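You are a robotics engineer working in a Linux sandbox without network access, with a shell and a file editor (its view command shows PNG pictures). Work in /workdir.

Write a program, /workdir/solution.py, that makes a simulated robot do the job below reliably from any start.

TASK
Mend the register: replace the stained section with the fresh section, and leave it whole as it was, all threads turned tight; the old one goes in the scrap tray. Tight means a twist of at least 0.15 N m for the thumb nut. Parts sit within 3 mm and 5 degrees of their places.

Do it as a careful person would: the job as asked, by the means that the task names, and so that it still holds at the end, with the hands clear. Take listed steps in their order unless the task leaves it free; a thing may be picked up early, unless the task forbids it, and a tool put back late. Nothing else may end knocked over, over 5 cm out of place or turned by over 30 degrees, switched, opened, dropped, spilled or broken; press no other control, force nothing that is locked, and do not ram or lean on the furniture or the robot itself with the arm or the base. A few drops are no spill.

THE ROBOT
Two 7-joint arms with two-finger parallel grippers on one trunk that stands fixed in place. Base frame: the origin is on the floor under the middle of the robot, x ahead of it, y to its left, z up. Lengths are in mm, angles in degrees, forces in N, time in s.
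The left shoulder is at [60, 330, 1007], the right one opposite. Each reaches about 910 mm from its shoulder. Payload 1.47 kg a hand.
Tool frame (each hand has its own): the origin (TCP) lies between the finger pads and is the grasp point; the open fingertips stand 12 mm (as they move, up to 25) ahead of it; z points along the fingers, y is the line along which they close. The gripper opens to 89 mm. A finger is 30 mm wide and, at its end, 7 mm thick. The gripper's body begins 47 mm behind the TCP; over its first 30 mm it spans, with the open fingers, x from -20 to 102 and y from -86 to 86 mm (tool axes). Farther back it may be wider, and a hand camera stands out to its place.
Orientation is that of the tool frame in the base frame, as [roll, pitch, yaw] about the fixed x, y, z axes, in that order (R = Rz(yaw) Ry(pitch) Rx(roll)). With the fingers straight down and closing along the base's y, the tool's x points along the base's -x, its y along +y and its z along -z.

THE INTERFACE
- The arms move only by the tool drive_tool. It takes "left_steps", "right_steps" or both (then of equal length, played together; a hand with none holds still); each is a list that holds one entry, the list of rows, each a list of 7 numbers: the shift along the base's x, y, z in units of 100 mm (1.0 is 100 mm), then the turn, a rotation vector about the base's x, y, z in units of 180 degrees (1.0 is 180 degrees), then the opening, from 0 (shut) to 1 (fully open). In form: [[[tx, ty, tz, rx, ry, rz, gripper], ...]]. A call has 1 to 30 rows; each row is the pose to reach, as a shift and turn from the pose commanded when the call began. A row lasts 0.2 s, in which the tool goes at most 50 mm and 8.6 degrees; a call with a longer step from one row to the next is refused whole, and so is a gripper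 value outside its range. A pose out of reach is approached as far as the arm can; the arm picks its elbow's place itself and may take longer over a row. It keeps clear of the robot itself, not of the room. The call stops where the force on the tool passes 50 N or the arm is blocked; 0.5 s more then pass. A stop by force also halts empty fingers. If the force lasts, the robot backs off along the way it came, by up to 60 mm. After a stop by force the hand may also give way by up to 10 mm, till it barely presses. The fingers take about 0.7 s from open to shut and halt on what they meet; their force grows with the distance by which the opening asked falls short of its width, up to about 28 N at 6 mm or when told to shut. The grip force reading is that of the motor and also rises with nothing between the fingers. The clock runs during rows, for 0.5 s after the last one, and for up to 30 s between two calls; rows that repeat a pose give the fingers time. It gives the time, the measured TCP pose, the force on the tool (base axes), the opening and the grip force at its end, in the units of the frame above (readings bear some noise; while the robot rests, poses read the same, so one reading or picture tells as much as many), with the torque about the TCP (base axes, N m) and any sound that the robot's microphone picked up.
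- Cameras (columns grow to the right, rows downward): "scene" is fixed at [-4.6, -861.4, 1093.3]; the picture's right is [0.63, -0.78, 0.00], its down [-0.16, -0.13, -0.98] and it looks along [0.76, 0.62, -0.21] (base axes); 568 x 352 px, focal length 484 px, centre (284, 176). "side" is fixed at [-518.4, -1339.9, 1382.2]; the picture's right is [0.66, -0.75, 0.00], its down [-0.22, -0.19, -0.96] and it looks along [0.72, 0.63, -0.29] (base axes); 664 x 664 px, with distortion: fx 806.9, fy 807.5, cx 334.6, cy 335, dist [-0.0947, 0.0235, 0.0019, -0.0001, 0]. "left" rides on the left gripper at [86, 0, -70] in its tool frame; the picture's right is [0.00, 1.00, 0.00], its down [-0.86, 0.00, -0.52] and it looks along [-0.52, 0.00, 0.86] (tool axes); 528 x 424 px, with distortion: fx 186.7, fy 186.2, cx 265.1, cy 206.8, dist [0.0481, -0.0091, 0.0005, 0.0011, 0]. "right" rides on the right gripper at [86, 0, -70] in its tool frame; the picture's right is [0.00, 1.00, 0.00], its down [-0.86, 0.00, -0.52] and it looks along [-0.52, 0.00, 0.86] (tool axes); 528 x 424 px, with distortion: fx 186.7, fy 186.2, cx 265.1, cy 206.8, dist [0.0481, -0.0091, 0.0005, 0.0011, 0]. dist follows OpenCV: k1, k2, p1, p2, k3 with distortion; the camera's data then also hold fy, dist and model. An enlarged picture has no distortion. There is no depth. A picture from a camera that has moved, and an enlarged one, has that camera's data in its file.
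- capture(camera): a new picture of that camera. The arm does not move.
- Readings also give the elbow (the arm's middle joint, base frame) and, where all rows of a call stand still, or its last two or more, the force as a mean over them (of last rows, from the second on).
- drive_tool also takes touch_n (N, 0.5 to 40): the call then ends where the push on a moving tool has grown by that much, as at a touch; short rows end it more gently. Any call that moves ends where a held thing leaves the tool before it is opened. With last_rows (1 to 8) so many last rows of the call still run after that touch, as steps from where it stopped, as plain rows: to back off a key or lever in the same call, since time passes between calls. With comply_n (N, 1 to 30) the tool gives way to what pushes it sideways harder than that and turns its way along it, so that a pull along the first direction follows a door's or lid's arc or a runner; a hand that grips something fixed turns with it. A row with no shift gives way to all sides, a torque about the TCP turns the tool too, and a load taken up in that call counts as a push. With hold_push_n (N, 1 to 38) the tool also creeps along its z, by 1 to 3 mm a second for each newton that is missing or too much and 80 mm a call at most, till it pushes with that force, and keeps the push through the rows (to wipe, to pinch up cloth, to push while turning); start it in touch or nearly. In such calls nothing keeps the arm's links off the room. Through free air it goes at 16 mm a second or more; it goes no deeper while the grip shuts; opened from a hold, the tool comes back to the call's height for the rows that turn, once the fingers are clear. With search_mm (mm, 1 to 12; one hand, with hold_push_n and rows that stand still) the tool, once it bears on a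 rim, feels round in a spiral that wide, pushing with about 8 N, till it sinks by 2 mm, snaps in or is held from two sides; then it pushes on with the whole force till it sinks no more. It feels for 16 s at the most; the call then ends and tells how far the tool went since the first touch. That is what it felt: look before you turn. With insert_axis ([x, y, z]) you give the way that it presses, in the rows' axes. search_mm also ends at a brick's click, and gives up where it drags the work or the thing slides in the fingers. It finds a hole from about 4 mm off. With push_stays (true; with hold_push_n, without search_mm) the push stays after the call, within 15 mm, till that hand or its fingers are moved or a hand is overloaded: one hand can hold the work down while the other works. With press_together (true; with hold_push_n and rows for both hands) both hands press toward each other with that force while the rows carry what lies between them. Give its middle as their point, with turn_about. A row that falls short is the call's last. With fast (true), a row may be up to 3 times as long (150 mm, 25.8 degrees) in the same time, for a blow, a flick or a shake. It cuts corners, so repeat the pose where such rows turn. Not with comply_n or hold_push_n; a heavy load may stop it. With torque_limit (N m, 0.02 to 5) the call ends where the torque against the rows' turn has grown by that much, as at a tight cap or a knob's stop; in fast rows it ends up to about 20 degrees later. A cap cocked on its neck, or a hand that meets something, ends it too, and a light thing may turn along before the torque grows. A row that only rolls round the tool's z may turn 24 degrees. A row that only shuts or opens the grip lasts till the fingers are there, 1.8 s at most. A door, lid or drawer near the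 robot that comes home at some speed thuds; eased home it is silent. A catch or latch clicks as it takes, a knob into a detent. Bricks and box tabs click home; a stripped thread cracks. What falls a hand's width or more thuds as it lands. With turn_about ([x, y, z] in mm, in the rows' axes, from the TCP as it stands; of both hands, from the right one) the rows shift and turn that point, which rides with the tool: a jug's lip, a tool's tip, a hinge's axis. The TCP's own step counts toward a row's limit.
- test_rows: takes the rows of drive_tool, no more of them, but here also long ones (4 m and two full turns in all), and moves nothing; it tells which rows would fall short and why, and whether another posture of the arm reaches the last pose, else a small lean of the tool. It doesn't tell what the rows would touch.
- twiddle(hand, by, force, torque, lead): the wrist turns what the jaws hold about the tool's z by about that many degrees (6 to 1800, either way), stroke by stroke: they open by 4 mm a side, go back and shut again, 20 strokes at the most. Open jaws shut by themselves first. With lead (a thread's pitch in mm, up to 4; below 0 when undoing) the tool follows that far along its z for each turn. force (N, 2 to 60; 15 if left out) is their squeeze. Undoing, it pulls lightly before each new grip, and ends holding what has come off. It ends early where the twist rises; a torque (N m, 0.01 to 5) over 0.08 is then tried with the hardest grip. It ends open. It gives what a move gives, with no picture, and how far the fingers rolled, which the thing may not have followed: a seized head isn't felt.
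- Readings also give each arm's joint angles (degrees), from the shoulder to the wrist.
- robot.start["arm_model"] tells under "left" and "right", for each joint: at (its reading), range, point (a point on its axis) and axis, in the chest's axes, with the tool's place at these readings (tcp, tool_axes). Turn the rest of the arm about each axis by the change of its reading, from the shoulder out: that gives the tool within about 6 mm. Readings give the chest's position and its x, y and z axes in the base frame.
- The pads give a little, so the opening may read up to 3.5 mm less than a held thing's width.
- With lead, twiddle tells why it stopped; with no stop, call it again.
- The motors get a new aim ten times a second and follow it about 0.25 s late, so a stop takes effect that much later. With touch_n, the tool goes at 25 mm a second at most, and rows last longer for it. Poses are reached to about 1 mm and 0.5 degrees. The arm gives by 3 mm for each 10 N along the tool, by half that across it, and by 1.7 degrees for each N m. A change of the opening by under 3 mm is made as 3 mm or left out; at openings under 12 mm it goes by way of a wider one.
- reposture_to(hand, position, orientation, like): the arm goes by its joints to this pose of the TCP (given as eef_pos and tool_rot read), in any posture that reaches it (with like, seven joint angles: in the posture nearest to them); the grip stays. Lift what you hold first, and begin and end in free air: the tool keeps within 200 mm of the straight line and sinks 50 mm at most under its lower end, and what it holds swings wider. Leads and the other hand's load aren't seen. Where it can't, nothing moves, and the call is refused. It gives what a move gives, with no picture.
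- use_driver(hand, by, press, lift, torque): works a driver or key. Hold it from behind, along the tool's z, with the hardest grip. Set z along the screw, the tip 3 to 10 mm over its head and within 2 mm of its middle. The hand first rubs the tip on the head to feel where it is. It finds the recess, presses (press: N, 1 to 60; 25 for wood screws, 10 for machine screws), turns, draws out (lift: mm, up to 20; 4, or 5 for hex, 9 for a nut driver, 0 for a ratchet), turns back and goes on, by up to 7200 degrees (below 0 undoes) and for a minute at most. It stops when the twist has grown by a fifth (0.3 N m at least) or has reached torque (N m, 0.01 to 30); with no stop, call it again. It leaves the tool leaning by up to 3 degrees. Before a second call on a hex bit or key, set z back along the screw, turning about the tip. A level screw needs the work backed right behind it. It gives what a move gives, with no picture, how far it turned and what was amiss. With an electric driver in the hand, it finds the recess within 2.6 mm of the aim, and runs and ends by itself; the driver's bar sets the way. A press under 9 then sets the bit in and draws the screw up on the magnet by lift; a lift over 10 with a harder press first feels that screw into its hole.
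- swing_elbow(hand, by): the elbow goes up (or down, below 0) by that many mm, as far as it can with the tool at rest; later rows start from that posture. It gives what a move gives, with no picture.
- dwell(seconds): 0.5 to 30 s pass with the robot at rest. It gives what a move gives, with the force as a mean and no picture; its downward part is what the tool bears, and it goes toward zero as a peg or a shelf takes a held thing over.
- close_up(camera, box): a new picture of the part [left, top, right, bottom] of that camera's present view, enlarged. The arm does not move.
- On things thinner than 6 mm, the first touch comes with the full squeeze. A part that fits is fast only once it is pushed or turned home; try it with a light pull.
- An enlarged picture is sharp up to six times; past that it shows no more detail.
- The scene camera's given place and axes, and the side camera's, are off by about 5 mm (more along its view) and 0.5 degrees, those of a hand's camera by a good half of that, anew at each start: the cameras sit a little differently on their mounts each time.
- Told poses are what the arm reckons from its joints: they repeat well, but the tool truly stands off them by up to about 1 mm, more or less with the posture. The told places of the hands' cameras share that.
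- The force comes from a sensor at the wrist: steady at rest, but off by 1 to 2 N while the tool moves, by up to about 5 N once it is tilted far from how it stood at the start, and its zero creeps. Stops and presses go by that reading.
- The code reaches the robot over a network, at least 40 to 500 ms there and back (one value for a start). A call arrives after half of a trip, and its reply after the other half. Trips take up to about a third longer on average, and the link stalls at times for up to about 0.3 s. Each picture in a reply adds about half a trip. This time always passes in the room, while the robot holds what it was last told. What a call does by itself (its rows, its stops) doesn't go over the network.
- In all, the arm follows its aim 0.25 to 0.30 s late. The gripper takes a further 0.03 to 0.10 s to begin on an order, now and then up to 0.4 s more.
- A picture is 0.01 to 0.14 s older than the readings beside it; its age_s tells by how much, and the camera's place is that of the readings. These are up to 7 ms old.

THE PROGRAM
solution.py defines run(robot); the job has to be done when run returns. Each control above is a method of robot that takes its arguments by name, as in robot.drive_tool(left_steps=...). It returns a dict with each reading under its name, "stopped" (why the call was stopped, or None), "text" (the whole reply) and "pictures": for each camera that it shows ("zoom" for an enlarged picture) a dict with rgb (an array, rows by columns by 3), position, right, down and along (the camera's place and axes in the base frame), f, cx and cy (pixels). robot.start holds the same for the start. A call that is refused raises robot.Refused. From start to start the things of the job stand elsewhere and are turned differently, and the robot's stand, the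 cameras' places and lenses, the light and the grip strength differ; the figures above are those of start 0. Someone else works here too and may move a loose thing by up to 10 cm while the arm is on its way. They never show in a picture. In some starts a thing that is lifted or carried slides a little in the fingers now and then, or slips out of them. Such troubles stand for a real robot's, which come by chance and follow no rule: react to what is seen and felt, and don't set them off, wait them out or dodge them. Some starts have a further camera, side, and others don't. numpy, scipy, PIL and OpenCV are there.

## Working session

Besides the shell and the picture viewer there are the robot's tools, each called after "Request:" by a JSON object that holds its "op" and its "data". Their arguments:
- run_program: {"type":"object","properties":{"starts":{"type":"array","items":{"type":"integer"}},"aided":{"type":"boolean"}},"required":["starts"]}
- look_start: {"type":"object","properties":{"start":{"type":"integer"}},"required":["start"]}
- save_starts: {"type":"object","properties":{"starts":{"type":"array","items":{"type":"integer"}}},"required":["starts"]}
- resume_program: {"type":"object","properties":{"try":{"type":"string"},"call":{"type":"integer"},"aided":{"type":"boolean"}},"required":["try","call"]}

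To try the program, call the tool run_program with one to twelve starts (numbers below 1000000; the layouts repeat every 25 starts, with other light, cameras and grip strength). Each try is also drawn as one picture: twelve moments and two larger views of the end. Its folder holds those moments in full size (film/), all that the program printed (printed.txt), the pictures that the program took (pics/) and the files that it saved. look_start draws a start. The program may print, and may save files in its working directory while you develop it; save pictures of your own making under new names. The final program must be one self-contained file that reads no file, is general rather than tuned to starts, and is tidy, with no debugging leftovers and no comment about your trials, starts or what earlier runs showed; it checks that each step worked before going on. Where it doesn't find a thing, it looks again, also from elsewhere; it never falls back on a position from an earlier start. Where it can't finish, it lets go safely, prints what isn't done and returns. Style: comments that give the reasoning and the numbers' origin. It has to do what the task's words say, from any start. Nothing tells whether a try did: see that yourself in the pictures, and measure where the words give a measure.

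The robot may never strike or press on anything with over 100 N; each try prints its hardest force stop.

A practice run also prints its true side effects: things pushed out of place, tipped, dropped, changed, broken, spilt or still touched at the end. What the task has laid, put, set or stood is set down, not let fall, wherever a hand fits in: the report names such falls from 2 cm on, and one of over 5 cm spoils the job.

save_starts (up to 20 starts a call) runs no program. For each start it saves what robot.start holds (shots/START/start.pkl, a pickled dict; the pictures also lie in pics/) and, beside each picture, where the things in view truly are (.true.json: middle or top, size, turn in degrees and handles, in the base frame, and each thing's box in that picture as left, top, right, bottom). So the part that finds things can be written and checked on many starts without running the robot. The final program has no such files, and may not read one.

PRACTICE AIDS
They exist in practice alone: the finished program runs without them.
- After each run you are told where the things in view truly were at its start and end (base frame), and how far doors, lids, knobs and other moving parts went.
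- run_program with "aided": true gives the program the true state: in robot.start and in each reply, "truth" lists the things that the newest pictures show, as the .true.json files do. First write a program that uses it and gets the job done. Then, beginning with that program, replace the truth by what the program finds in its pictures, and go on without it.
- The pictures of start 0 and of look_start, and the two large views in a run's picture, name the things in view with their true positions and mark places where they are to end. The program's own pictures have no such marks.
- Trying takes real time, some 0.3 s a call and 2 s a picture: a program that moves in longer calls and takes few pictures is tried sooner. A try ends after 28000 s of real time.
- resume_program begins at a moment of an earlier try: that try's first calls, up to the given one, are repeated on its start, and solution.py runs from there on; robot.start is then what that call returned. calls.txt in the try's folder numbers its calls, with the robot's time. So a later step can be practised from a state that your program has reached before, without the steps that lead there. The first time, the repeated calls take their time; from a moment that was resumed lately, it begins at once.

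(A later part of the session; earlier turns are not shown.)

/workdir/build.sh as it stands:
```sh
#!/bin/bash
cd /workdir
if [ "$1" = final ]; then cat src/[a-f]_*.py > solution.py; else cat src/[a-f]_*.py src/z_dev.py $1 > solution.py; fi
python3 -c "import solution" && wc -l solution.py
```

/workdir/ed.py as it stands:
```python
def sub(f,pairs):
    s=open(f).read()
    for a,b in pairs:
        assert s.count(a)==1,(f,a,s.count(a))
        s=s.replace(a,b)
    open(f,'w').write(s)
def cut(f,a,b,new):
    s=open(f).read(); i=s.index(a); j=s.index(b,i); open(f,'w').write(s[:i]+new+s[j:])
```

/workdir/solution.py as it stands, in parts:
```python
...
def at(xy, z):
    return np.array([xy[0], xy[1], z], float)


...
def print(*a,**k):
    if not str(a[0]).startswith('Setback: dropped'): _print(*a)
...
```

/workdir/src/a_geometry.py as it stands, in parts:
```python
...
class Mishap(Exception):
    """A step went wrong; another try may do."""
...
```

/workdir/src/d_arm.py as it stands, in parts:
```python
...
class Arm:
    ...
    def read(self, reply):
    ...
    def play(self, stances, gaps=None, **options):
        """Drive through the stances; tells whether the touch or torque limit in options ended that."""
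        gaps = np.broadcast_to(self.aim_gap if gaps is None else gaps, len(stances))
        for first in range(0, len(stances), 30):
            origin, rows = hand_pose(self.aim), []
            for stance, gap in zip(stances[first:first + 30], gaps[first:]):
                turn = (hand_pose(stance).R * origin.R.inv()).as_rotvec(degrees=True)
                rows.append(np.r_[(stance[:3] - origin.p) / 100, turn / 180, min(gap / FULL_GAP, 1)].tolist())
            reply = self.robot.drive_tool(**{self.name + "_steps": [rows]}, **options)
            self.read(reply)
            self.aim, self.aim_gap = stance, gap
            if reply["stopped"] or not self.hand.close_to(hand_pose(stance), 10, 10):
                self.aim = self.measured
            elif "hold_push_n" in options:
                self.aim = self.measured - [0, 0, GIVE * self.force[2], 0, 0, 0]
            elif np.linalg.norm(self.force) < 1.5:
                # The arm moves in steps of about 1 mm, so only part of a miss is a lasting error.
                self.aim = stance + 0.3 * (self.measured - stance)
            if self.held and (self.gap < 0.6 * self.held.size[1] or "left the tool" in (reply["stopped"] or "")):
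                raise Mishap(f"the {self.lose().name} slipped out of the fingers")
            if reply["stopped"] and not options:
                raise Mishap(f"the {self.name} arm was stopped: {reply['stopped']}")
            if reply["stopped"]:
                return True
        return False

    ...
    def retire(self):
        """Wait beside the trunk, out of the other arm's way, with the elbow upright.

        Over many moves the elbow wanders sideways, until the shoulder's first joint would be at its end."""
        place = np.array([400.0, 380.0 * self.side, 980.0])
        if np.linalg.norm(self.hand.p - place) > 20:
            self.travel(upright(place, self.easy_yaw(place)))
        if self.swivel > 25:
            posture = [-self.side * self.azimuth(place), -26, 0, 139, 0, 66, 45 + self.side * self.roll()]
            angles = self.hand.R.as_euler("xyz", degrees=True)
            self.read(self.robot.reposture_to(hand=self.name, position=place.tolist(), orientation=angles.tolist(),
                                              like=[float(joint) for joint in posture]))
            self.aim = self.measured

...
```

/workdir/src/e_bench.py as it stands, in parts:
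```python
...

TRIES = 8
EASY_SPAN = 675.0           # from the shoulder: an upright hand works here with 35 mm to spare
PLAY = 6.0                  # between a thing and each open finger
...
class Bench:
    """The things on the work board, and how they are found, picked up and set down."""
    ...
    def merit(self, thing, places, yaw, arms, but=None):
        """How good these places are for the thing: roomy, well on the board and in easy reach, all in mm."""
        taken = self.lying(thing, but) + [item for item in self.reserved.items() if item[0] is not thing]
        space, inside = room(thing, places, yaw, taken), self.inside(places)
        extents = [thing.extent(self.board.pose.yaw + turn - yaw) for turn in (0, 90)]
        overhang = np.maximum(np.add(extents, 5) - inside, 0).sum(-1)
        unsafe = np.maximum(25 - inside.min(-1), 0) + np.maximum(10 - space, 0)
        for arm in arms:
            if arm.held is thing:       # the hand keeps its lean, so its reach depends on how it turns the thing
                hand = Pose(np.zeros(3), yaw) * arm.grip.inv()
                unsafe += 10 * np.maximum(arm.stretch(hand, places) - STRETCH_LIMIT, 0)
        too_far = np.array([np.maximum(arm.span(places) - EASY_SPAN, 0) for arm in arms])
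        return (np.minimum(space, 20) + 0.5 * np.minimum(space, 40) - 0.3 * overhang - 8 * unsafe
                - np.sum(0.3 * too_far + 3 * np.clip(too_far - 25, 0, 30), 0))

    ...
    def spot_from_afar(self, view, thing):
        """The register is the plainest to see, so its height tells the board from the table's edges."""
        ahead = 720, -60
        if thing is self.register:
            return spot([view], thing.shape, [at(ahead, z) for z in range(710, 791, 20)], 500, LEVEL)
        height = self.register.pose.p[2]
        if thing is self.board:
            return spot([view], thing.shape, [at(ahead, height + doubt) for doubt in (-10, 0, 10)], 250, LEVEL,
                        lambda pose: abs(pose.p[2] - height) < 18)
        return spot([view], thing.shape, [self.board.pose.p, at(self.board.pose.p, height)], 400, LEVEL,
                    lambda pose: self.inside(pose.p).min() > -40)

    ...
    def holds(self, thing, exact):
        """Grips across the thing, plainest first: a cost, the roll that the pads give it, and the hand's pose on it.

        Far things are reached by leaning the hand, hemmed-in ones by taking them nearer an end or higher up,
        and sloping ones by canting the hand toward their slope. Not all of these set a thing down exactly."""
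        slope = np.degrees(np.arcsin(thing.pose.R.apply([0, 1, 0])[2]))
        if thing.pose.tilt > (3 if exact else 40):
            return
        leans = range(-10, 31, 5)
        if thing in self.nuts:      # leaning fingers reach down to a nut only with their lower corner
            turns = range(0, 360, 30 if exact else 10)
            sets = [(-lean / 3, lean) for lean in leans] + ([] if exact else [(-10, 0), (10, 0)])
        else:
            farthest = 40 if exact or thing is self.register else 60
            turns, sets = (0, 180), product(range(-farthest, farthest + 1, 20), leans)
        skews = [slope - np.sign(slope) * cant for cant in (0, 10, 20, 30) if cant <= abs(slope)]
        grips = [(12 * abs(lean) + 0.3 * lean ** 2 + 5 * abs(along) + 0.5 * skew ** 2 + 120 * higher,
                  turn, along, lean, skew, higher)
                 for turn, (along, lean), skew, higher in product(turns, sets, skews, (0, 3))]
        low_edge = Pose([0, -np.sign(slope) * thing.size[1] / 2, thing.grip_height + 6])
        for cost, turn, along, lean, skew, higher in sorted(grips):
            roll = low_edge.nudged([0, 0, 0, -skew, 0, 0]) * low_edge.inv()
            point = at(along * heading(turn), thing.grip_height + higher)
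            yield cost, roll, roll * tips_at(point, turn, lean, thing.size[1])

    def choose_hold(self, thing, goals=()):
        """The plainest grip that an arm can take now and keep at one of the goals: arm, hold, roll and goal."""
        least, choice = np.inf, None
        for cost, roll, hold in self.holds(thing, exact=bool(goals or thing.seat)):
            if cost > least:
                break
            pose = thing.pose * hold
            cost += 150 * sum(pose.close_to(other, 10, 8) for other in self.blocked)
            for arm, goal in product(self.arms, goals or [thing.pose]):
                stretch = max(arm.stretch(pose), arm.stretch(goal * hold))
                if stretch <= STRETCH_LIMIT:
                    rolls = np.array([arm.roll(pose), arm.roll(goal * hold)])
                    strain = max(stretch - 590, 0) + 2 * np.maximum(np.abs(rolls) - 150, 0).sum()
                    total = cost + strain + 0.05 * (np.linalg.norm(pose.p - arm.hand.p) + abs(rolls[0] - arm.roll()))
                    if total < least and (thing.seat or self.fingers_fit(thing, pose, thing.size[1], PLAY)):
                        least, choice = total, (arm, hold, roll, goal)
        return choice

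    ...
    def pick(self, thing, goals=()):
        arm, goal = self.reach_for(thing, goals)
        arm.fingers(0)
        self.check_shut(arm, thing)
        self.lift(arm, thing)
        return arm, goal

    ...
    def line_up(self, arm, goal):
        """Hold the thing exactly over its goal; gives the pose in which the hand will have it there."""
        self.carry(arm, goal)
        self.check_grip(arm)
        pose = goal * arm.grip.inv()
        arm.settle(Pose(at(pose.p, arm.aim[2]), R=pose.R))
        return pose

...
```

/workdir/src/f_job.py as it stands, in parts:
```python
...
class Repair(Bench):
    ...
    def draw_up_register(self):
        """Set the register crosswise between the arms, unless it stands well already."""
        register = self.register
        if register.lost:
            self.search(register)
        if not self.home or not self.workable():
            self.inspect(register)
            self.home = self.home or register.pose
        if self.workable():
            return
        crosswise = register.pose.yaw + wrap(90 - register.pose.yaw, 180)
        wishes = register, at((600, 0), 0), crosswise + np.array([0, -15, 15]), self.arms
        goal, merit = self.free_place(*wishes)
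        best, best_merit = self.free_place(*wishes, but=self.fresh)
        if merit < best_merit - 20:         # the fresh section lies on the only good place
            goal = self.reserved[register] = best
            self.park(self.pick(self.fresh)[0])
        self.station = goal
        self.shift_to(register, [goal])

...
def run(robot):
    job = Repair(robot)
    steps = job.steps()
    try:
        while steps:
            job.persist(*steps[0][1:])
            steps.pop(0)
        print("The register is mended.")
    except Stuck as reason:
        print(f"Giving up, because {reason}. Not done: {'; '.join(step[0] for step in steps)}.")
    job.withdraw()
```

Request:
{"op": "run_program", "data": {"starts": [56,54,58,61,63,65,66,67,69,70,73,74], "aided": false}}

```text
start 56: the program ran to its end; ended at 731 s after 395 calls; force stops 0; side effects: none; picture: runs/023_start56/film.png
truly, at the start (base frame, mm): register back board middle [725.0, 126.0, 773.0], turned -40.0 degrees; blue section middle [725.0, 126.0, 755.0], turned -40.0 degrees; pink section middle [725.0, 126.0, 764.0], turned -40.0 degrees; yellow section middle [725.0, 126.0, 773.0], turned -40.0 degrees; fresh section middle [897.0, 280.0, 747.0], turned -107.0 degrees; register front board middle [725.0, 126.0, 790.0], turned -40.0 degrees; thumb nut middle [693.0, 174.0, 800.0], turned -40.0 degrees; thumb nut middle [777.0, 102.0, 800.0], turned -40.0 degrees; stained section middle [725.0, 126.0, 782.0], turned -40.0 degrees; scrap tray top [692.0, -171.0, 746.0], turned 175.0 degrees; scrap tray middle [692.0, -171.0, 755.0], turned 175.0 degrees; short work board middle [784.0, -35.0, 738.0], turned -86.0 degrees
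truly, at the end (base frame, mm): register back board middle [726.0, 125.0, 773.0], turned -41.0 degrees; blue section middle [726.0, 125.0, 755.0], turned -41.0 degrees; pink section middle [726.0, 125.0, 764.0], turned -41.0 degrees; yellow section middle [726.0, 125.0, 773.0], turned -41.0 degrees; fresh section middle [727.0, 125.0, 782.0], turned -40.0 degrees; register front board middle [725.0, 125.0, 790.0], turned -41.0 degrees; thumb nut middle [695.0, 173.0, 800.0], turned 58.0 degrees; thumb nut middle [778.0, 101.0, 800.0], turned -97.0 degrees; stained section middle [693.0, -171.0, 751.0], turned 85.0 degrees; scrap tray top [692.0, -171.0, 746.0], turned 175.0 degrees; scrap tray middle [692.0, -171.0, 755.0], turned 175.0 degrees
The register is mended.
sim 731.4 calls 395 real 1207

start 54: the program ran to its end; ended at 659 s after 381 calls; force stops 0; side effects: none; picture: runs/023_start54/film.png
truly, at the start (base frame, mm): register back board middle [630.0, 94.0, 771.0], turned -39.0 degrees; blue section middle [630.0, 95.0, 753.0], turned -39.0 degrees; pink section middle [630.0, 95.0, 762.0], turned -39.0 degrees; yellow section middle [630.0, 95.0, 771.0], turned -39.0 degrees; fresh section middle [751.0, 177.0, 745.0], turned 96.0 degrees; register front board middle [630.0, 94.0, 788.0], turned -39.0 degrees; thumb nut middle [597.0, 141.0, 798.0], turned -39.0 degrees; thumb nut middle [683.0, 72.0, 798.0], turned -39.0 degrees; stained section middle [630.0, 95.0, 780.0], turned -39.0 degrees; scrap tray top [685.0, -187.0, 744.0], turned -177.0 degrees; short work board middle [684.0, -43.0, 736.0], turned -84.0 degrees; scrap tray middle [685.0, -187.0, 753.0], turned -177.0 degrees
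truly, at the end (base frame, mm): register back board middle [630.0, 92.0, 771.0], turned -39.0 degrees; blue section middle [631.0, 93.0, 753.0], turned -39.0 degrees; pink section middle [631.0, 92.0, 762.0], turned -39.0 degrees; yellow section middle [630.0, 92.0, 771.0], turned -39.0 degrees; fresh section middle [631.0, 92.0, 780.0], turned -38.0 degrees; register front board middle [630.0, 93.0, 788.0], turned -39.0 degrees; thumb nut middle [597.0, 139.0, 798.0], turned -112.0 degrees; thumb nut middle [683.0, 70.0, 798.0], turned 159.0 degrees; stained section middle [685.0, -187.0, 749.0], turned 93.0 degrees; scrap tray top [685.0, -187.0, 744.0], turned -177.0 degrees; scrap tray middle [685.0, -187.0, 753.0], turned -177.0 degrees
The register is mended.
sim 659.0 calls 381 real 1038

start 58: the program ran to its end; ended at 741 s after 437 calls; force stops 0; side effects: none; picture: runs/023_start58/film.png
truly, at the start (base frame, mm): register back board middle [619.0, -10.0, 771.0], turned -88.0 degrees; blue section middle [620.0, -10.0, 753.0], turned -88.0 degrees; pink section middle [620.0, -10.0, 762.0], turned -88.0 degrees; yellow section middle [620.0, -10.0, 771.0], turned -88.0 degrees; fresh section middle [763.0, 85.0, 745.0], turned 113.0 degrees; register front board middle [619.0, -10.0, 788.0], turned -88.0 degrees; thumb nut middle [633.0, 46.0, 798.0], turned -88.0 degrees; thumb nut middle [637.0, -64.0, 798.0], turned -88.0 degrees; stained section middle [620.0, -10.0, 780.0], turned -88.0 degrees; scrap tray top [763.0, -202.0, 744.0], turned -86.0 degrees; short work board middle [699.0, 24.0, 736.0], turned -86.0 degrees; scrap tray middle [763.0, -202.0, 753.0], turned -86.0 degrees
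truly, at the end (base frame, mm): register back board middle [618.0, -10.0, 771.0], turned -88.0 degrees; blue section middle [619.0, -10.0, 753.0], turned -88.0 degrees; pink section middle [619.0, -10.0, 762.0], turned -88.0 degrees; yellow section middle [619.0, -10.0, 771.0], turned -88.0 degrees; fresh section middle [619.0, -10.0, 780.0], turned -88.0 degrees; register front board middle [619.0, -10.0, 788.0], turned -87.0 degrees; thumb nut middle [632.0, 46.0, 798.0], turned -173.0 degrees; thumb nut middle [637.0, -64.0, 798.0], turned -135.0 degrees; stained section middle [762.0, -202.0, 749.0], turned -176.0 degrees; scrap tray top [763.0, -202.0, 744.0], turned -86.0 degrees
Setback: the fresh section slipped out of the fingers.
Setback: the fresh section slipped out of the fingers.
Setback: the fresh section slipped out of the fingers.
The register is mended.
sim 740.8 calls 437 real 1137

start 61: the program ran to its end; ended at 745 s after 391 calls; force stops 0; side effects: none; picture: runs/023_start61/film.png
truly, at the start (base frame, mm): register back board middle [687.0, -97.0, 778.0], turned -88.0 degrees; blue section middle [687.0, -97.0, 760.0], turned -88.0 degrees; pink section middle [687.0, -97.0, 769.0], turned -88.0 degrees; yellow section middle [687.0, -97.0, 777.0], turned -88.0 degrees; fresh section middle [751.0, 109.0, 752.0], turned 157.0 degrees; register front board middle [687.0, -97.0, 795.0], turned -88.0 degrees; thumb nut middle [700.0, -41.0, 804.0], turned -88.0 degrees; thumb nut middle [705.0, -151.0, 804.0], turned -88.0 degrees; stained section middle [687.0, -97.0, 786.0], turned -88.0 degrees; scrap tray top [756.0, -274.0, 751.0], turned -87.0 degrees; short work board middle [695.0, -46.0, 743.0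], turned -87.0 degrees; scrap tray middle [756.0, -274.0, 760.0], turned -87.0 degrees
truly, at the end (base frame, mm): register back board middle [687.0, -97.0, 778.0], turned -87.0 degrees; blue section middle [688.0, -97.0, 760.0], turned -87.0 degrees; pink section middle [687.0, -97.0, 768.0], turned -87.0 degrees; yellow section middle [687.0, -97.0, 777.0], turned -87.0 degrees; fresh section middle [687.0, -96.0, 786.0], turned -87.0 degrees; register front board middle [687.0, -96.0, 795.0], turned -87.0 degrees; thumb nut middle [700.0, -41.0, 804.0], turned 15.0 degrees; thumb nut middle [706.0, -151.0, 804.0], turned 85.0 degrees; stained section middle [755.0, -274.0, 756.0], turned -177.0 degrees; scrap tray top [756.0, -274.0, 751.0], turned -87.0 degrees; scrap tray middle [756.0, -274.0, 760.0], turned -87.0 degrees
The register is mended.
sim 745.1 calls 391 real 1237

start 63: the program ran to its end; ended at 666 s after 364 calls; force stops 0; side effects: none; picture: runs/023_start63/film.png
truly, at the start (base frame, mm): register back board middle [672.0, -61.0, 776.0], turned -47.0 degrees; blue section middle [673.0, -61.0, 758.0], turned -47.0 degrees; pink section middle [673.0, -61.0, 767.0], turned -47.0 degrees; yellow section middle [673.0, -61.0, 776.0], turned -47.0 degrees; fresh section middle [758.0, 113.0, 750.0], turned -96.0 degrees; register front board middle [672.0, -61.0, 793.0], turned -47.0 degrees; thumb nut middle [646.0, -10.0, 803.0], turned -47.0 degrees; thumb nut middle [721.0, -91.0, 803.0], turned -47.0 degrees; stained section middle [673.0, -61.0, 785.0], turned -47.0 degrees; scrap tray top [730.0, -323.0, 749.0], turned -95.0 degrees; scrap tray middle [730.0, -323.0, 758.0], turned -95.0 degrees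; short work board middle [701.0, -90.0, 741.0], turned -95.0 degrees
truly, at the end (base frame, mm): register back board middle [672.0, -62.0, 776.0], turned -47.0 degrees; blue section middle [672.0, -62.0, 758.0], turned -47.0 degrees; pink section middle [673.0, -62.0, 767.0], turned -47.0 degrees; yellow section middle [672.0, -62.0, 776.0], turned -47.0 degrees; fresh section middle [672.0, -62.0, 785.0], turned -47.0 degrees; register front board middle [672.0, -61.0, 793.0], turned -47.0 degrees; thumb nut middle [646.0, -11.0, 803.0], turned -128.0 degrees; thumb nut middle [721.0, -91.0, 803.0], turned 106.0 degrees; stained section middle [730.0, -322.0, 754.0], turned 175.0 degrees; scrap tray top [730.0, -323.0, 749.0], turned -95.0 degrees; scrap tray middle [730.0, -323.0, 758.0], turned -95.0 degrees
Setback: the thumb nut slipped out of the fingers.
The register is mended.
sim 666.2 calls 364 real 1092

start 65: the program ran to its end; ended at 1097 s after 513 calls; force stops 0; side effects: none; picture: runs/023_start65/film.png
truly, at the start (base frame, mm): register back board middle [601.0, 144.0, 771.0], turned -110.0 degrees; blue section middle [602.0, 144.0, 753.0], turned -110.0 degrees; pink section middle [602.0, 144.0, 762.0], turned -110.0 degrees; yellow section middle [602.0, 144.0, 770.0], turned -110.0 degrees; fresh section middle [749.0, -45.0, 745.0], turned 21.0 degrees; register front board middle [601.0, 144.0, 788.0], turned -110.0 degrees; thumb nut middle [635.0, 190.0, 797.0], turned -110.0 degrees; thumb nut middle [597.0, 87.0, 797.0], turned -110.0 degrees; stained section middle [602.0, 144.0, 779.0], turned -110.0 degrees; scrap tray top [733.0, -230.0, 744.0], turned -88.0 degrees; short work board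 middle [674.0, -2.0, 736.0], turned -88.0 degrees
truly, at the end (base frame, mm): register back board middle [600.0, 144.0, 771.0], turned -110.0 degrees; blue section middle [601.0, 143.0, 753.0], turned -110.0 degrees; pink section middle [600.0, 143.0, 762.0], turned -110.0 degrees; yellow section middle [600.0, 143.0, 770.0], turned -110.0 degrees; fresh section middle [600.0, 143.0, 779.0], turned -110.0 degrees; register front board middle [600.0, 144.0, 788.0], turned -110.0 degrees; thumb nut middle [634.0, 190.0, 797.0], turned -173.0 degrees; thumb nut middle [597.0, 86.0, 797.0], turned -151.0 degrees; stained section middle [735.0, -245.0, 749.0], turned 179.0 degrees; scrap tray top [733.0, -230.0, 744.0], turned -88.0 degrees; scrap tray middle [733.0, -230.0, 753.0], turned -88.0 degrees
Setback: the fresh section slipped out of the fingers.
Setback: the stained section slipped out of the fingers.
Setback: the fresh section slipped out of the fingers.
Setback: the fresh section slipped out of the fingers.
Setback: the cover slipped out of the fingers.
Setback: the left hand does not get to its place.
The register is mended.
sim 1097.2 calls 513 real 1568

start 66: the program ran to its end; ended at 781 s after 379 calls; force stops 0; side effects: none; picture: runs/023_start66/film.png
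truly, at the start (base frame, mm): register back board middle [722.0, -206.0, 773.0], turned -139.0 degrees; blue section middle [722.0, -207.0, 754.0], turned -139.0 degrees; pink section middle [722.0, -207.0, 763.0], turned -139.0 degrees; yellow section middle [722.0, -207.0, 772.0], turned -139.0 degrees; fresh section middle [609.0, -26.0, 746.0], turned 170.0 degrees; register front board middle [722.0, -206.0, 790.0], turned -139.0 degrees; thumb nut middle [774.0, -182.0, 799.0], turned -139.0 degrees; thumb nut middle [691.0, -254.0, 799.0], turned -139.0 degrees; stained section middle [722.0, -207.0, 781.0], turned -139.0 degrees; scrap tray top [717.0, -408.0, 746.0], turned -95.0 degrees; scrap tray middle [717.0, -408.0, 754.0], turned -95.0 degrees; short work board middle [687.0, -174.0, 737.0], turned -95.0 degrees
truly, at the end (base frame, mm): register back board middle [720.0, -206.0, 773.0], turned -139.0 degrees; blue section middle [721.0, -206.0, 754.0], turned -139.0 degrees; pink section middle [721.0, -206.0, 763.0], turned -139.0 degrees; yellow section middle [721.0, -206.0, 772.0], turned -139.0 degrees; fresh section middle [721.0, -206.0, 781.0], turned -140.0 degrees; register front board middle [720.0, -206.0, 790.0], turned -139.0 degrees; thumb nut middle [772.0, -182.0, 799.0], turned 165.0 degrees; thumb nut middle [689.0, -254.0, 799.0], turned 5.0 degrees; stained section middle [717.0, -407.0, 750.0], turned 175.0 degrees; scrap tray top [717.0, -408.0, 746.0], turned -95.0 degrees; scrap tray middle [717.0, -408.0, 754.0], turned -95.0 degrees; short work board middle [687.0, -174.0, 737.0], turned -95.0 degrees
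The register is mended.
sim 781.2 calls 379 real 1238

start 67: the program ran to its end; ended at 762 s after 431 calls; force stops 0; side effects: none; picture: runs/023_start67/film.png
truly, at the start (base frame, mm): register back board middle [659.0, 163.0, 774.0], turned -54.0 degrees; blue section middle [660.0, 163.0, 755.0], turned -54.0 degrees; pink section middle [660.0, 163.0, 764.0], turned -54.0 degrees; yellow section middle [660.0, 163.0, 773.0], turned -54.0 degrees; fresh section middle [819.0, 227.0, 747.0], turned -129.0 degrees; register front board middle [659.0, 163.0, 791.0], turned -54.0 degrees; thumb nut middle [640.0, 217.0, 800.0], turned -54.0 degrees; thumb nut middle [705.0, 128.0, 800.0], turned -54.0 degrees; stained section middle [660.0, 163.0, 782.0], turned -54.0 degrees; scrap tray top [815.0, -228.0, 747.0], turned -83.0 degrees; short work board middle [737.0, -6.0, 738.0], turned -83.0 degrees
truly, at the end (base frame, mm): register back board middle [659.0, 163.0, 774.0], turned -54.0 degrees; blue section middle [660.0, 163.0, 755.0], turned -54.0 degrees; pink section middle [660.0, 163.0, 764.0], turned -54.0 degrees; yellow section middle [660.0, 163.0, 773.0], turned -54.0 degrees; fresh section middle [660.0, 163.0, 782.0], turned -54.0 degrees; register front board middle [660.0, 163.0, 791.0], turned -54.0 degrees; thumb nut middle [640.0, 217.0, 800.0], turned -116.0 degrees; thumb nut middle [705.0, 128.0, 800.0], turned -112.0 degrees; stained section middle [816.0, -228.0, 751.0], turned -173.0 degrees; scrap tray top [815.0, -228.0, 747.0], turned -83.0 degrees
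Setback: the fresh section slipped out of the fingers.
Setback: the thumb nut slipped out of the fingers.
The register is mended.
sim 762.4 calls 431 real 1234

start 69: the program ran to its end; ended at 688 s after 382 calls; force stops 0; side effects: none; picture: runs/023_start69/film.png
truly, at the start (base frame, mm): register back board middle [669.0, -74.0, 777.0], turned -45.0 degrees; blue section middle [670.0, -73.0, 758.0], turned -45.0 degrees; pink section middle [670.0, -73.0, 767.0], turned -45.0 degrees; yellow section middle [670.0, -73.0, 776.0], turned -45.0 degrees; fresh section middle [754.0, 89.0, 750.0], turned -43.0 degrees; register front board middle [669.0, -74.0, 794.0], turned -45.0 degrees; thumb nut middle [642.0, -23.0, 803.0], turned -45.0 degrees; thumb nut middle [719.0, -102.0, 803.0], turned -45.0 degrees; stained section middle [670.0, -73.0, 785.0], turned -45.0 degrees; scrap tray top [601.0, -282.0, 750.0], turned 144.0 degrees; scrap tray middle [601.0, -282.0, 758.0], turned 144.0 degrees; short work board middle [679.0, -139.0, 741.0], turned -98.0 degrees
truly, at the end (base frame, mm): register back board middle [671.0, -74.0, 777.0], turned -45.0 degrees; blue section middle [672.0, -73.0, 758.0], turned -45.0 degrees; pink section middle [672.0, -73.0, 767.0], turned -45.0 degrees; yellow section middle [672.0, -74.0, 776.0], turned -45.0 degrees; fresh section middle [672.0, -74.0, 785.0], turned -45.0 degrees; register front board middle [670.0, -73.0, 794.0], turned -45.0 degrees; thumb nut middle [644.0, -23.0, 803.0], turned -136.0 degrees; thumb nut middle [721.0, -101.0, 803.0], turned -77.0 degrees; stained section middle [603.0, -282.0, 754.0], turned -126.0 degrees; scrap tray top [602.0, -282.0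, 750.0], turned 144.0 degrees; scrap tray middle [602.0, -282.0, 758.0], turned 144.0 degrees; short work board middle [679.0, -139.0, 741.0], turned -98.0 degrees
The register is mended.
sim 687.9 calls 382 real 1155

start 70: the program ran to its end; ended at 770 s after 389 calls; force stops 0; side effects: none; picture: runs/023_start70/film.png
truly, at the start (base frame, mm): register back board middle [663.0, 171.0, 787.0], turned -48.0 degrees; blue section middle [663.0, 172.0, 768.0], turned -48.0 degrees; pink section middle [663.0, 172.0, 777.0], turned -48.0 degrees; yellow section middle [663.0, 172.0, 786.0], turned -48.0 degrees; fresh section middle [797.0, -11.0, 760.0], turned 2.0 degrees; register front board middle [663.0, 171.0, 804.0], turned -48.0 degrees; thumb nut middle [638.0, 223.0, 813.0], turned -48.0 degrees; thumb nut middle [711.0, 141.0, 813.0], turned -48.0 degrees; stained section middle [663.0, 172.0, 795.0], turned -48.0 degrees; scrap tray top [765.0, -220.0, 760.0], turned -85.0 degrees
truly, at the end (base frame, mm): register back board middle [663.0, 172.0, 787.0], turned -48.0 degrees; blue section middle [664.0, 172.0, 768.0], turned -49.0 degrees; pink section middle [664.0, 172.0, 777.0], turned -48.0 degrees; yellow section middle [664.0, 171.0, 786.0], turned -48.0 degrees; fresh section middle [663.0, 171.0, 795.0], turned -48.0 degrees; register front board middle [664.0, 171.0, 804.0], turned -48.0 degrees; thumb nut middle [639.0, 223.0, 813.0], turned -133.0 degrees; thumb nut middle [712.0, 141.0, 813.0], turned 60.0 degrees; stained section middle [766.0, -220.0, 764.0], turned -175.0 degrees; scrap tray top [766.0, -220.0, 760.0], turned -85.0 degrees
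The register is mended.
sim 769.7 calls 389 real 1160

start 73: the program ran to its end; ended at 749 s after 425 calls; force stops 0; side effects: none; picture: runs/023_start73/film.png
truly, at the start (base frame, mm): register back board middle [670.0, -91.0, 788.0], turned -58.0 degrees; blue section middle [670.0, -90.0, 770.0], turned -58.0 degrees; pink section middle [670.0, -90.0, 779.0], turned -58.0 degrees; yellow section middle [670.0, -90.0, 788.0], turned -58.0 degrees; fresh section middle [695.0, 134.0, 762.0], turned 34.0 degrees; register front board middle [670.0, -91.0, 805.0], turned -58.0 degrees; thumb nut middle [654.0, -36.0, 815.0], turned -58.0 degrees; thumb nut middle [713.0, -129.0, 815.0], turned -58.0 degrees; stained section middle [670.0, -90.0, 797.0], turned -58.0 degrees; scrap tray top [759.0, -266.0, 761.0], turned -90.0 degrees; short work board middle [707.0, -36.0, 753.0], turned -90.0 degrees
truly, at the end (base frame, mm): register back board middle [670.0, -91.0, 788.0], turned -58.0 degrees; blue section middle [671.0, -91.0, 770.0], turned -58.0 degrees; pink section middle [671.0, -91.0, 779.0], turned -58.0 degrees; yellow section middle [671.0, -92.0, 788.0], turned -58.0 degrees; fresh section middle [671.0, -92.0, 797.0], turned -57.0 degrees; register front board middle [670.0, -91.0, 805.0], turned -58.0 degrees; thumb nut middle [655.0, -36.0, 815.0], turned 75.0 degrees; thumb nut middle [713.0, -129.0, 815.0], turned -119.0 degrees; stained section middle [758.0, -266.0, 766.0], turned -180.0 degrees; scrap tray top [759.0, -266.0, 761.0], turned -90.0 degrees; scrap tray middle [759.0, -266.0, 770.0], turned -90.0 degrees
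Setback: the right hand does not get to its place.
Setback: the thumb nut slipped out of the fingers.
Setback: the cover slipped out of the fingers.
Setback: the thumb nut has slid off the wrist's axis.
The register is mended.
sim 748.8 calls 425 real 1239

start 74: the program ran to its end; ended at 729 s after 400 calls; force stops 0; side effects: none; picture: runs/023_start74/film.png
truly, at the start (base frame, mm): register back board middle [713.0, -85.0, 779.0], turned -87.0 degrees; blue section middle [713.0, -85.0, 761.0], turned -87.0 degrees; pink section middle [713.0, -85.0, 770.0], turned -87.0 degrees; yellow section middle [713.0, -85.0, 779.0], turned -87.0 degrees; fresh section middle [745.0, 125.0, 753.0], turned 74.0 degrees; register front board middle [713.0, -85.0, 796.0], turned -87.0 degrees; thumb nut middle [726.0, -30.0, 806.0], turned -87.0 degrees; thumb nut middle [732.0, -139.0, 806.0], turned -87.0 degrees; stained section middle [713.0, -85.0, 788.0], turned -87.0 degrees; scrap tray top [780.0, -312.0, 752.0], turned -89.0 degrees; scrap tray middle [780.0, -312.0, 761.0], turned -89.0 degrees; short work board middle [725.0, -83.0, 744.0], turned -89.0 degrees
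truly, at the end (base frame, mm): register back board middle [714.0, -85.0, 779.0], turned -87.0 degrees; blue section middle [714.0, -85.0, 761.0], turned -87.0 degrees; pink section middle [714.0, -85.0, 770.0], turned -86.0 degrees; yellow section middle [714.0, -85.0, 779.0], turned -86.0 degrees; fresh section middle [714.0, -84.0, 788.0], turned -86.0 degrees; register front board middle [713.0, -85.0, 796.0], turned -86.0 degrees; thumb nut middle [726.0, -29.0, 806.0], turned -172.0 degrees; thumb nut middle [733.0, -139.0, 806.0], turned 41.0 degrees; stained section middle [780.0, -311.0, 757.0], turned -178.0 degrees; scrap tray top [780.0, -312.0, 752.0], turned -89.0 degrees; scrap tray middle [780.0, -312.0, 761.0], turned -89.0 degrees
The register is mended.
sim 729.4 calls 400 real 1194
```

```bash
cd /workdir && W=250 ./mi 023_start65 "not get" 6 2; W=250 ./mi 023_start73 "not get" 6 2; W=200 ./mi 023_start73 "wrist's axis" 9 1; ./ev 023_start65 023_start73
```

```text
== 023_start65 489
[483 1055] l lift<pick<shift_to 3 {'touch_n': 10} [606.6 0.6 804.8] [-180 -0.2 67.7] F [1 0.5 -5.3] g 55.5 
[484 1055] fit check_grip [484] (606.7 0.8 752.2 y-112.3) -> (606.8 0.9 752 y-112.3 t0.3) q=0.95 
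[484 1055] fit check_grip [484] (606.8 0.9 752 y-112.3 t0.3) -> (606.9 0.9 752 y-112.3 t0.5) q=0.95 
[485 1058] l carry<line_up<set_down 5 [602.6 142.3 807.4] [179.9 -0.2 70.0] F [1.9 -2.3 1.5] g 56.5 
[486 1058] fit check_grip [486] (603 142.5 754.6 y-110 t0.5) -> (601.1 136 742.4 y-109.8 t0.9) q=0.83 
[486 1058] fit check_grip [486] (601.1 136 742.4 y-109.8 t0.9) -> (600.1 133.6 740.5 y-109.3 t0.8) q=0.87 
[487 1060] l settle<line_up<set_down 1 [605.7 151 807.4] [-179.9 -0.2 69.4] F [-0.2 -1.9 2.7] g 56.5 
[488 1062] l settle<line_up<set_down 1 [605.7 151.2 807.4] [-179.9 -0.2 69.4] F [0.5 -1.8 2.1] g 56.5 
[489 1063] l settle<line_up<set_down 1 [605.8 151.4 807.4] [-179.9 -0.3 69.4] F [0.4 -1.6 2.1] g 56.5 
[489 1063] MISHAP the left hand does not get to its place
[490 1064] l carry<line_up<set_down 1 [604.5 152.1 817.6] [-179 -0.7 69.5] F [0.7 0.6 -6.6] g 56.5 
[491 1065] l carry<line_up<set_down 1 [606.7 153.4 818.2] [-179.1 -0.6 69.5] F [0.8 0.4 -5.9] g 56.5 
== 023_start73 50
[44 68] r lift<pick<shift_to 3 {'touch_n': 10} [670 -90.1 822.3] [179.8 -0.1 -57.5] F [0.1 -0.1 -4.9] g 56.1 
[45 68] fit check_grip [45] (669.8 -90.1 770.1 y-57.5) -> (669.9 -90.3 770 y-57.5 t0.3) q=0.88 
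[45 68] fit check_grip [45] (669.9 -90.3 770 y-57.5 t0.3) -> (670.1 -90.2 770 y-57.5 t0.5) q=0.88 
[46 70] r carry<line_up<set_down 5 [577 -43.6 824.6] [179.6 -0.3 -89.8] F [-0.8 -0.5 2.3] g 57.4 
[47 70] fit check_grip [47] (576.8 -43.9 772.3 y-89.8 t0.2) -> (577.5 -47 757.6 y-87.8 t0.3) q=0.93 
[47 70] fit check_grip [47] (577.5 -47 757.6 y-87.8 t0.3) -> (577.6 -46.7 757.3 y-87.5 t0.6) q=0.93 
[48 71] r settle<line_up<set_down 1 [576.6 -42.3 824.5] [179.5 -0.6 -91.5] F [-0.5 -2.4 3.4] g 57.4 
[49 72] r settle<line_up<set_down 1 [576.6 -42.2 824.5] [179.5 -0.6 -91.7] F [0.2 -1.7 3.4] g 57.4 
[50 73] r settle<line_up<set_down 1 [576.6 -42.1 824.5] [179.5 -0.6 -91.7] F [0.3 -1.8 3.3] g 57.4 
[50 73] MISHAP the right hand does not get to its place
[51 74] r carry<line_up<set_down 1 [576.8 -40.2 836.6] [179.3 -0.6 -92.0] F [-0.4 -0.4 -4.2] g 57.4 
[52 75] r carry<line_up<set_down 1 [577 -40.6 836.9] [179.1 -0.6 -91.6] F [0.1 -0.1 -4.5] g 56.7 
== 023_start73 346
[337 592] r lift<pick<take_up 3 {'touch_n': 10} [579.1 -203.7 800.0] [-179.8 0.1 78.2] F [0 -0.4 -1.0] g 22 
[338 592] fit check_grip [338] (579 -203.8 770.3 y-71.8 t0.1) -> (579.2 -203.2 770.3 y-73.3 t0.1) q=1.00 
[338 592] fit check_grip [338] (579.2 -203.2 770.3 y-73.3 t0.1) -> (579.2 -203.2 770.3 y-73.5 t0.1) q=1.00 
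[339 593] r carry<line_up<sop 3 [582.2 -179.3 799.1] [-179.9 0.1 115.5] F [0.1 -0.1 -0.9] g 22 
[340 595] r carry<line_up<sop 4 [581.9 -179.7 861.9] [-179.9 0.1 115.4] F [0 -0.5 -0.9] g 22 
[341 596] r carry<line_up<sop 3 [591.8 -105.8 860.5] [-179.7 0 135.7] F [0.1 -1 -0.9] g 22 
[342 596] fit check_grip [342] (591.4 -105.5 830.8 y-16 t0.1) -> (589.5 -104.5 830.8 y-19.1 t0.1) q=1.00 
[342 596] fit check_grip [342] (589.5 -104.5 830.8 y-19.1 t0.1) -> (589.5 -104.5 830.8 y-18.8 t0.1) q=1.00 
[343 597] r settle<line_up<sop 1 [592.9 -106.3 861.0] [-179.8 0 138.6] F [0.1 -0.3 -0.6] g 22 
[344 598] r lower<sop<start_nut 6 {'touch_n': 3.0} [593.4 -106.4 852.0] [-179.8 0 138.6] F [0 -0.5 -0.3] g 22 STOP5 force on the tool changed 
[345 616] r feel_for_hole<sop<start_nut 3 {'hold_push_n': 6 'search_mm': 4} [586.3 -97.5 847.1] [-178.9 -0.3 138.7] F [-3.4 -4.9 7.4] g 22 ['the right tool went since the first touc
[346 616] r feel_for_hole<sop<start_nut 1 [586.4 -97.3 847.1] [-179 -0.2 138.7] F [-3.1 -4.3 6.8] g 22 
[346 616] MISHAP the thumb nut has slid off the wrist's axis
[347 617] r carry<line_up<set_down 1 [586.1 -96.2 858.0] [-179.1 -0.3 138.7] F [0.1 -0.7 0.0] g 22 
023_start65: 0:survey 35:draw_up_register 55:sight_in 67:sight_in 80:lay_out 90:!fresh section slipped out of fingers 118:take_nut_off 156:take_nut_off 193:take_cover_off 210:scrap_stained 228:!stained section slipped out of fingers 239:put_plate_on 255:!fresh section slipped out of fingers 272:!fresh section slipped out of fingers 303:put_plate_on 323:!cover slipped out of fingers 372:put_nut_on 422:put_nut_on 475:put_back 489:!left hand does not get to its place 
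023_start73: 0:survey 34:draw_up_register 50:!right hand does not get to its place 58:sight_in 69:sight_in 81:lay_out 81:take_nut_off 112:!thumb nut slipped out of fingers 139:take_nut_off 184:take_cover_off 193:!cover slipped out of fingers 201:scrap_stained 222:put_plate_on 249:put_plate_on 275:put_nut_on 325:put_nut_on 346:!thumb nut has slid off wrist's axis 409:put_back 
```

View /workdir/runs/023_start65/film.png

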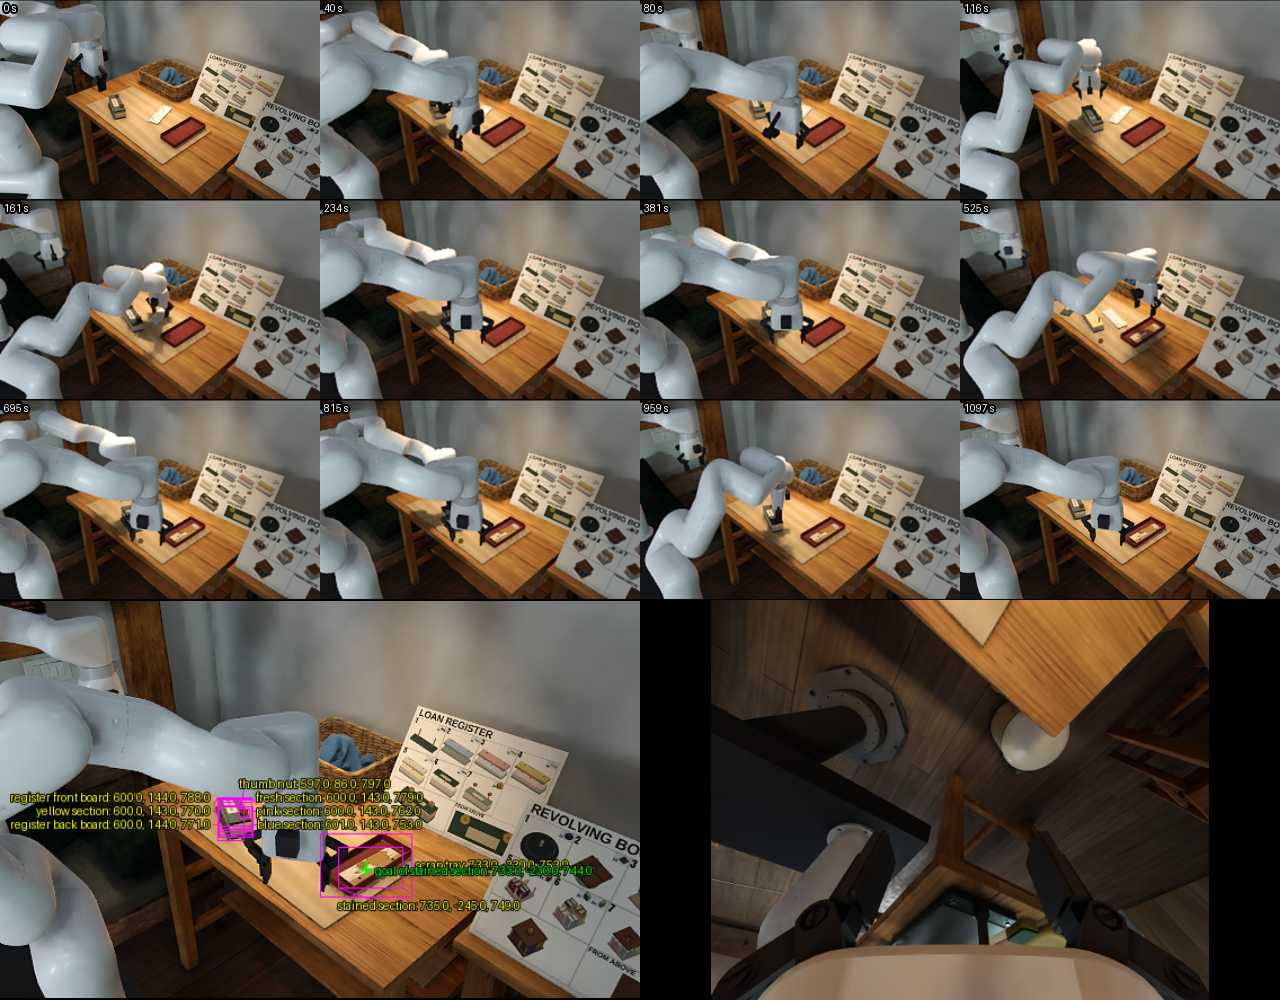

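```bash
cd /workdir && grep "^\[345 " runs/023_start73/log.txt | cut -c150-600; W=170 ./lg 023_start73 325 336 | grep -v glance; W=170 ./lg 023_start73 352 385 all | grep "measure_posts\|fit look\|sop\|MISHAP" | sed 's/ T \[[^]]*\]//'; echo; grep -h "feel_for_hole.*search_mm" runs/023*/log.txt runs/022*/log.txt | sed 's/.*feel_for_hole<slip_over_posts<\([a-z_]*\).*went since the first touch/\1/' | sed 's/[0-9]*\.[0-9]/N/g' | cut -c1-200| sort | uniq -c
```

```text
 7.4] T [0.01, 0.14, 0.03] g 22.0 J 24 28 0 99 0 54 -115  ['the right tool went since the first touch: [-7.1, 8.6, -4.8]']
[325 578] STEP put_nut_on thumb nut
[329 583] fit look<approach<inspect<take_up [329] (570.4 -50.9 757.5 y-86.6) -> (571.5 -50.6 757.6 y-86.4) q=0.98 
[329 583] fit look<approach<inspect<take_up [329] (571.5 -50.6 757.6 y93.6) -> (571.7 -50.6 757.6 y93.5) q=0.53 
[330 583] fit measure_posts<take_up<start_nut [330] (571.5 -50.6 757.6 y-86.4) -> (571.5 -51.1 757.6 y-86.4) q=1.00 
[333 586] fit look<ar<pick [333] (579.4 -204.3 757.5 y-65.8) -> (579.1 -204.5 757.6 y-72) q=1.00 
[333 586] fit look<ar<pick [333] (579.1 -204.5 757.6 y108) -> (579.1 -204.5 757.6 y107.3) q=1.00 
[356 626] fit look<set_down<park<clear_hands [356] (672.5 -83.6 757.5 y-15.9) -> (674.6 -85.2 757.6 y-11.3) q=1.00 
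[356 626] fit look<set_down<park<clear_hands [356] (674.6 -85.2 757.6 y168.7) -> (674.6 -85.1 757.6 y168) q=1.00 
[359 628] fit look<approach<inspect<take_up [359] (571.5 -51.1 757.5 y-86.4) -> (567.6 -42.6 757.6 y-89.3) q=0.97 
[359 628] fit look<approach<inspect<take_up [359] (567.6 -42.6 757.6 y90.7) -> (567.8 -42.5 757.6 y90.7) q=0.56 
[360 628] fit measure_posts<take_up<start_nut [360] (567.6 -42.6 757.6 y-89.3) -> (567.6 -43.1 757.6 y-89.3) q=1.00 
[363 630] fit look<ar<pick [363] (674.6 -85.2 757.5 y-11.3) -> (674.4 -85.3 757.6 y-13.4) q=1.00 
[363 630] fit look<ar<pick [363] (674.4 -85.3 757.6 y166.6) -> (674.4 -85.3 757.6 y165.8) q=1.00 
[369 636] r carry<line_up<sop 1 [651.8 -87.8 799.9] [179.9 0.1 83.4] F [0.6 -0.3 -0.6] g 23.9 
[370 638] r carry<line_up<sop 4 [652 -88.5 861.1] [180 0.1 83.4] F [0.3 -0.5 -1.4] g 23.6 
[371 640] r carry<line_up<sop 5 [584.5 -98.4 861.4] [-179.8 0.1 136.8] F [0.5 -0.6 -0.9] g 23.6 
[372 640] fit check_grip<line_up<sop<start_nut [372] (584.1 -98.6 831.7 y43.7 t0.3) -> (584.1 -98.7 831.7 y40.1 t0.3) q=1.00 
[372 640] fit check_grip<line_up<sop<start_nut [372] (584.1 -98.7 831.7 y40.1 t0.3) -> (584.1 -98.7 831.7 y39.4 t0.3) q=1.00 
[373 641] r settle<line_up<sop 1 [585.1 -97.8 860.6] [179.8 0.1 141.1] F [0.4 -0.4 -1.0] g 23.6 
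[374 642] r lower<sop<start_nut 6 {'touch_n': 3.0} [584.6 -97.4 845.0] [179.8 0.1 141.1] F [0.3 -0.1 0.2] g 23.6 STOP6 force on the tool changed 

      4 put_plate_on: [-N, -N, -N]']
      6 put_plate_on: [-N, N, -N]']
      1 put_plate_on: [-N, N, N]']
      3 put_plate_on: [N, -N, -N]']
      7 start_nut: [-N, -N, -N]']
      5 start_nut: [-N, N, -N]']
      5 start_nut: [N, -N, -N]']
      5 start_nut: [N, N, -N]']
```

```bash
cd /workdir && python3 - <<'E'
from ed import sub,cut
sub('src/d_arm.py',[
('''        if self.swivel > 25:
            posture =''','''        if self.swivel > 25:
            # By the arm's model, these joints reach that place with all links in one upright plane.
            posture ='''),
('''        for first in range(0, len(stances), 30):
''','''        for first in range(0, len(stances), 30):    # the rows that one call takes
'''),
])
sub('src/e_bench.py',[
('''TRIES = 8
''','''TRIES = 8                   # of each step: a thing may slip several times in a row
'''),
('''        """How good these places are for the thing: roomy, well on the board and in easy reach, all in mm."""
''','''        """How good these places are for the thing: roomy, well on the board and in easy reach, all in mm.

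        A fingertip needs 10 mm of room and an open finger 20. With its middle 25 mm inside the rim, a thing
        cannot tip. Falling short of the least of these weighs far more than any comfort."""
'''),
('''        Far things are reached by leaning the hand, hemmed-in ones by taking them nearer an end or higher up,
        and sloping ones by canting the hand toward their slope. Not all of these set a thing down exactly."""
''','''        Far things are reached by leaning the hand, hemmed-in ones by taking them nearer an end or higher up,
        and sloping ones by canting the hand toward their slope. Not all of these set a thing down exactly.
        Each step away from the plain grip costs more than the 46 that the fully stretched arm does."""
'''),
('''                    strain = max(stretch - 590, 0)''','''                    # Near the straight elbow and the wrist's ends, little is left for corrections.
                    strain = max(stretch - 590, 0)'''),
('''        """The register is the plainest to see, so its height tells the board from the table's edges."""
        ahead = 720, -60
''','''        """Search all that lies in reach before the robot, at the heights that benches have.

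        The register is the plainest to see, so its height tells the board from the table's edges."""
        ahead = 720, -60
'''),
])
sub('src/f_job.py',[
('''        wishes = register, at((600, 0), 0), crosswise + np.array([0, -15, 15]), self.arms
''','''        midway = at((600, 0), 0)            # 633 mm from either shoulder, so an easy span to both posts
        wishes = register, midway, crosswise + np.array([0, -15, 15]), self.arms
'''),
('''    except Stuck as reason:
        print(f"Giving up, because {reason}. Not done''','''    except Exception as reason:     # whatever has ended the job, the hands still have to let go and leave
        print(f"Giving up: {reason}. Not done'''),
])
E
awk 'length>120{print FILENAME": "FNR": "length}' src/[a-f]_*.py; ./build.sh final; grep -n -i "open(\|pickle\|truth\|trial\|start [0-9]\|log(" solution.py; python3 - <<'E'
import ast,re,collections
s=open('/workdir/solution.py').read(); t=ast.parse(s)
names=[n.name for n in ast.walk(t) if isinstance(n,(ast.FunctionDef,ast.ClassDef))]+[x.id for n in t.body if isinstance(n,ast.Assign) for x in ast.walk(n.targets[0]) if isinstance(x,ast.Name)]
print('unused:',[n for n in set(names) if len(re.findall(r'\b'+n+r'\b',s))<2])
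E
tail -16 solution.py
```

```text
1544 solution.py
310:        """Total edge strength under many trial shifts (trials by pieces)."""
331:    """The best of many trial poses within reach, drawn in rounds ever closer to the best so far."""
336:        trials = (best + scatter * ranges).reshape(-1, 6)
337:        support = sum(e.support(trials @ slopes) for e, slopes in edges) - 1e-3 * np.linalg.norm(trials, axis=1)
338:        best, ranges = trials[np.argsort(-support)[:20]], 0.4 * ranges
406:    gy, gx = np.gradient(cv2.GaussianBlur(np.log(colour + 12), (0, 0), 1.0 if is_round else 1.6), axis=(0, 1))
unused: ['__call__', 'run', '__mul__']
                ("screw the first nut tight", self.put_nut_on, self.nuts[0]),
                ("screw the second nut tight", self.put_nut_on, self.nuts[1]),
                ("put the register back", self.put_back)]


def run(robot):
    job = Repair(robot)
    steps = job.steps()
    try:
        while steps:
            job.persist(*steps[0][1:])
            steps.pop(0)
        print("The register is mended.")
    except Exception as reason:     # whatever has ended the job, the hands still have to let go and leave
        print(f"Giving up: {reason}. Not done: {'; '.join(step[0] for step in steps)}.")
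    job.withdraw()
```

```bash
cd /workdir && cat > /tmp/x_giveup.py <<'E'

def _lay(s):
    if not any(a.held for a in s.arms): s.pick(s.fresh)
    raise Mishap('forced')
def _sd(s,arm,goal):
    s.line_up(arm,goal); raise Mishap('forced in set_down')
Repair.steps=lambda s:[('look over the bench',s.survey),('forced step',lambda:_lay(s))]
Bench.set_down=_sd
E
./build.sh /tmp/x_giveup.py
```

```text
1640 solution.py
```

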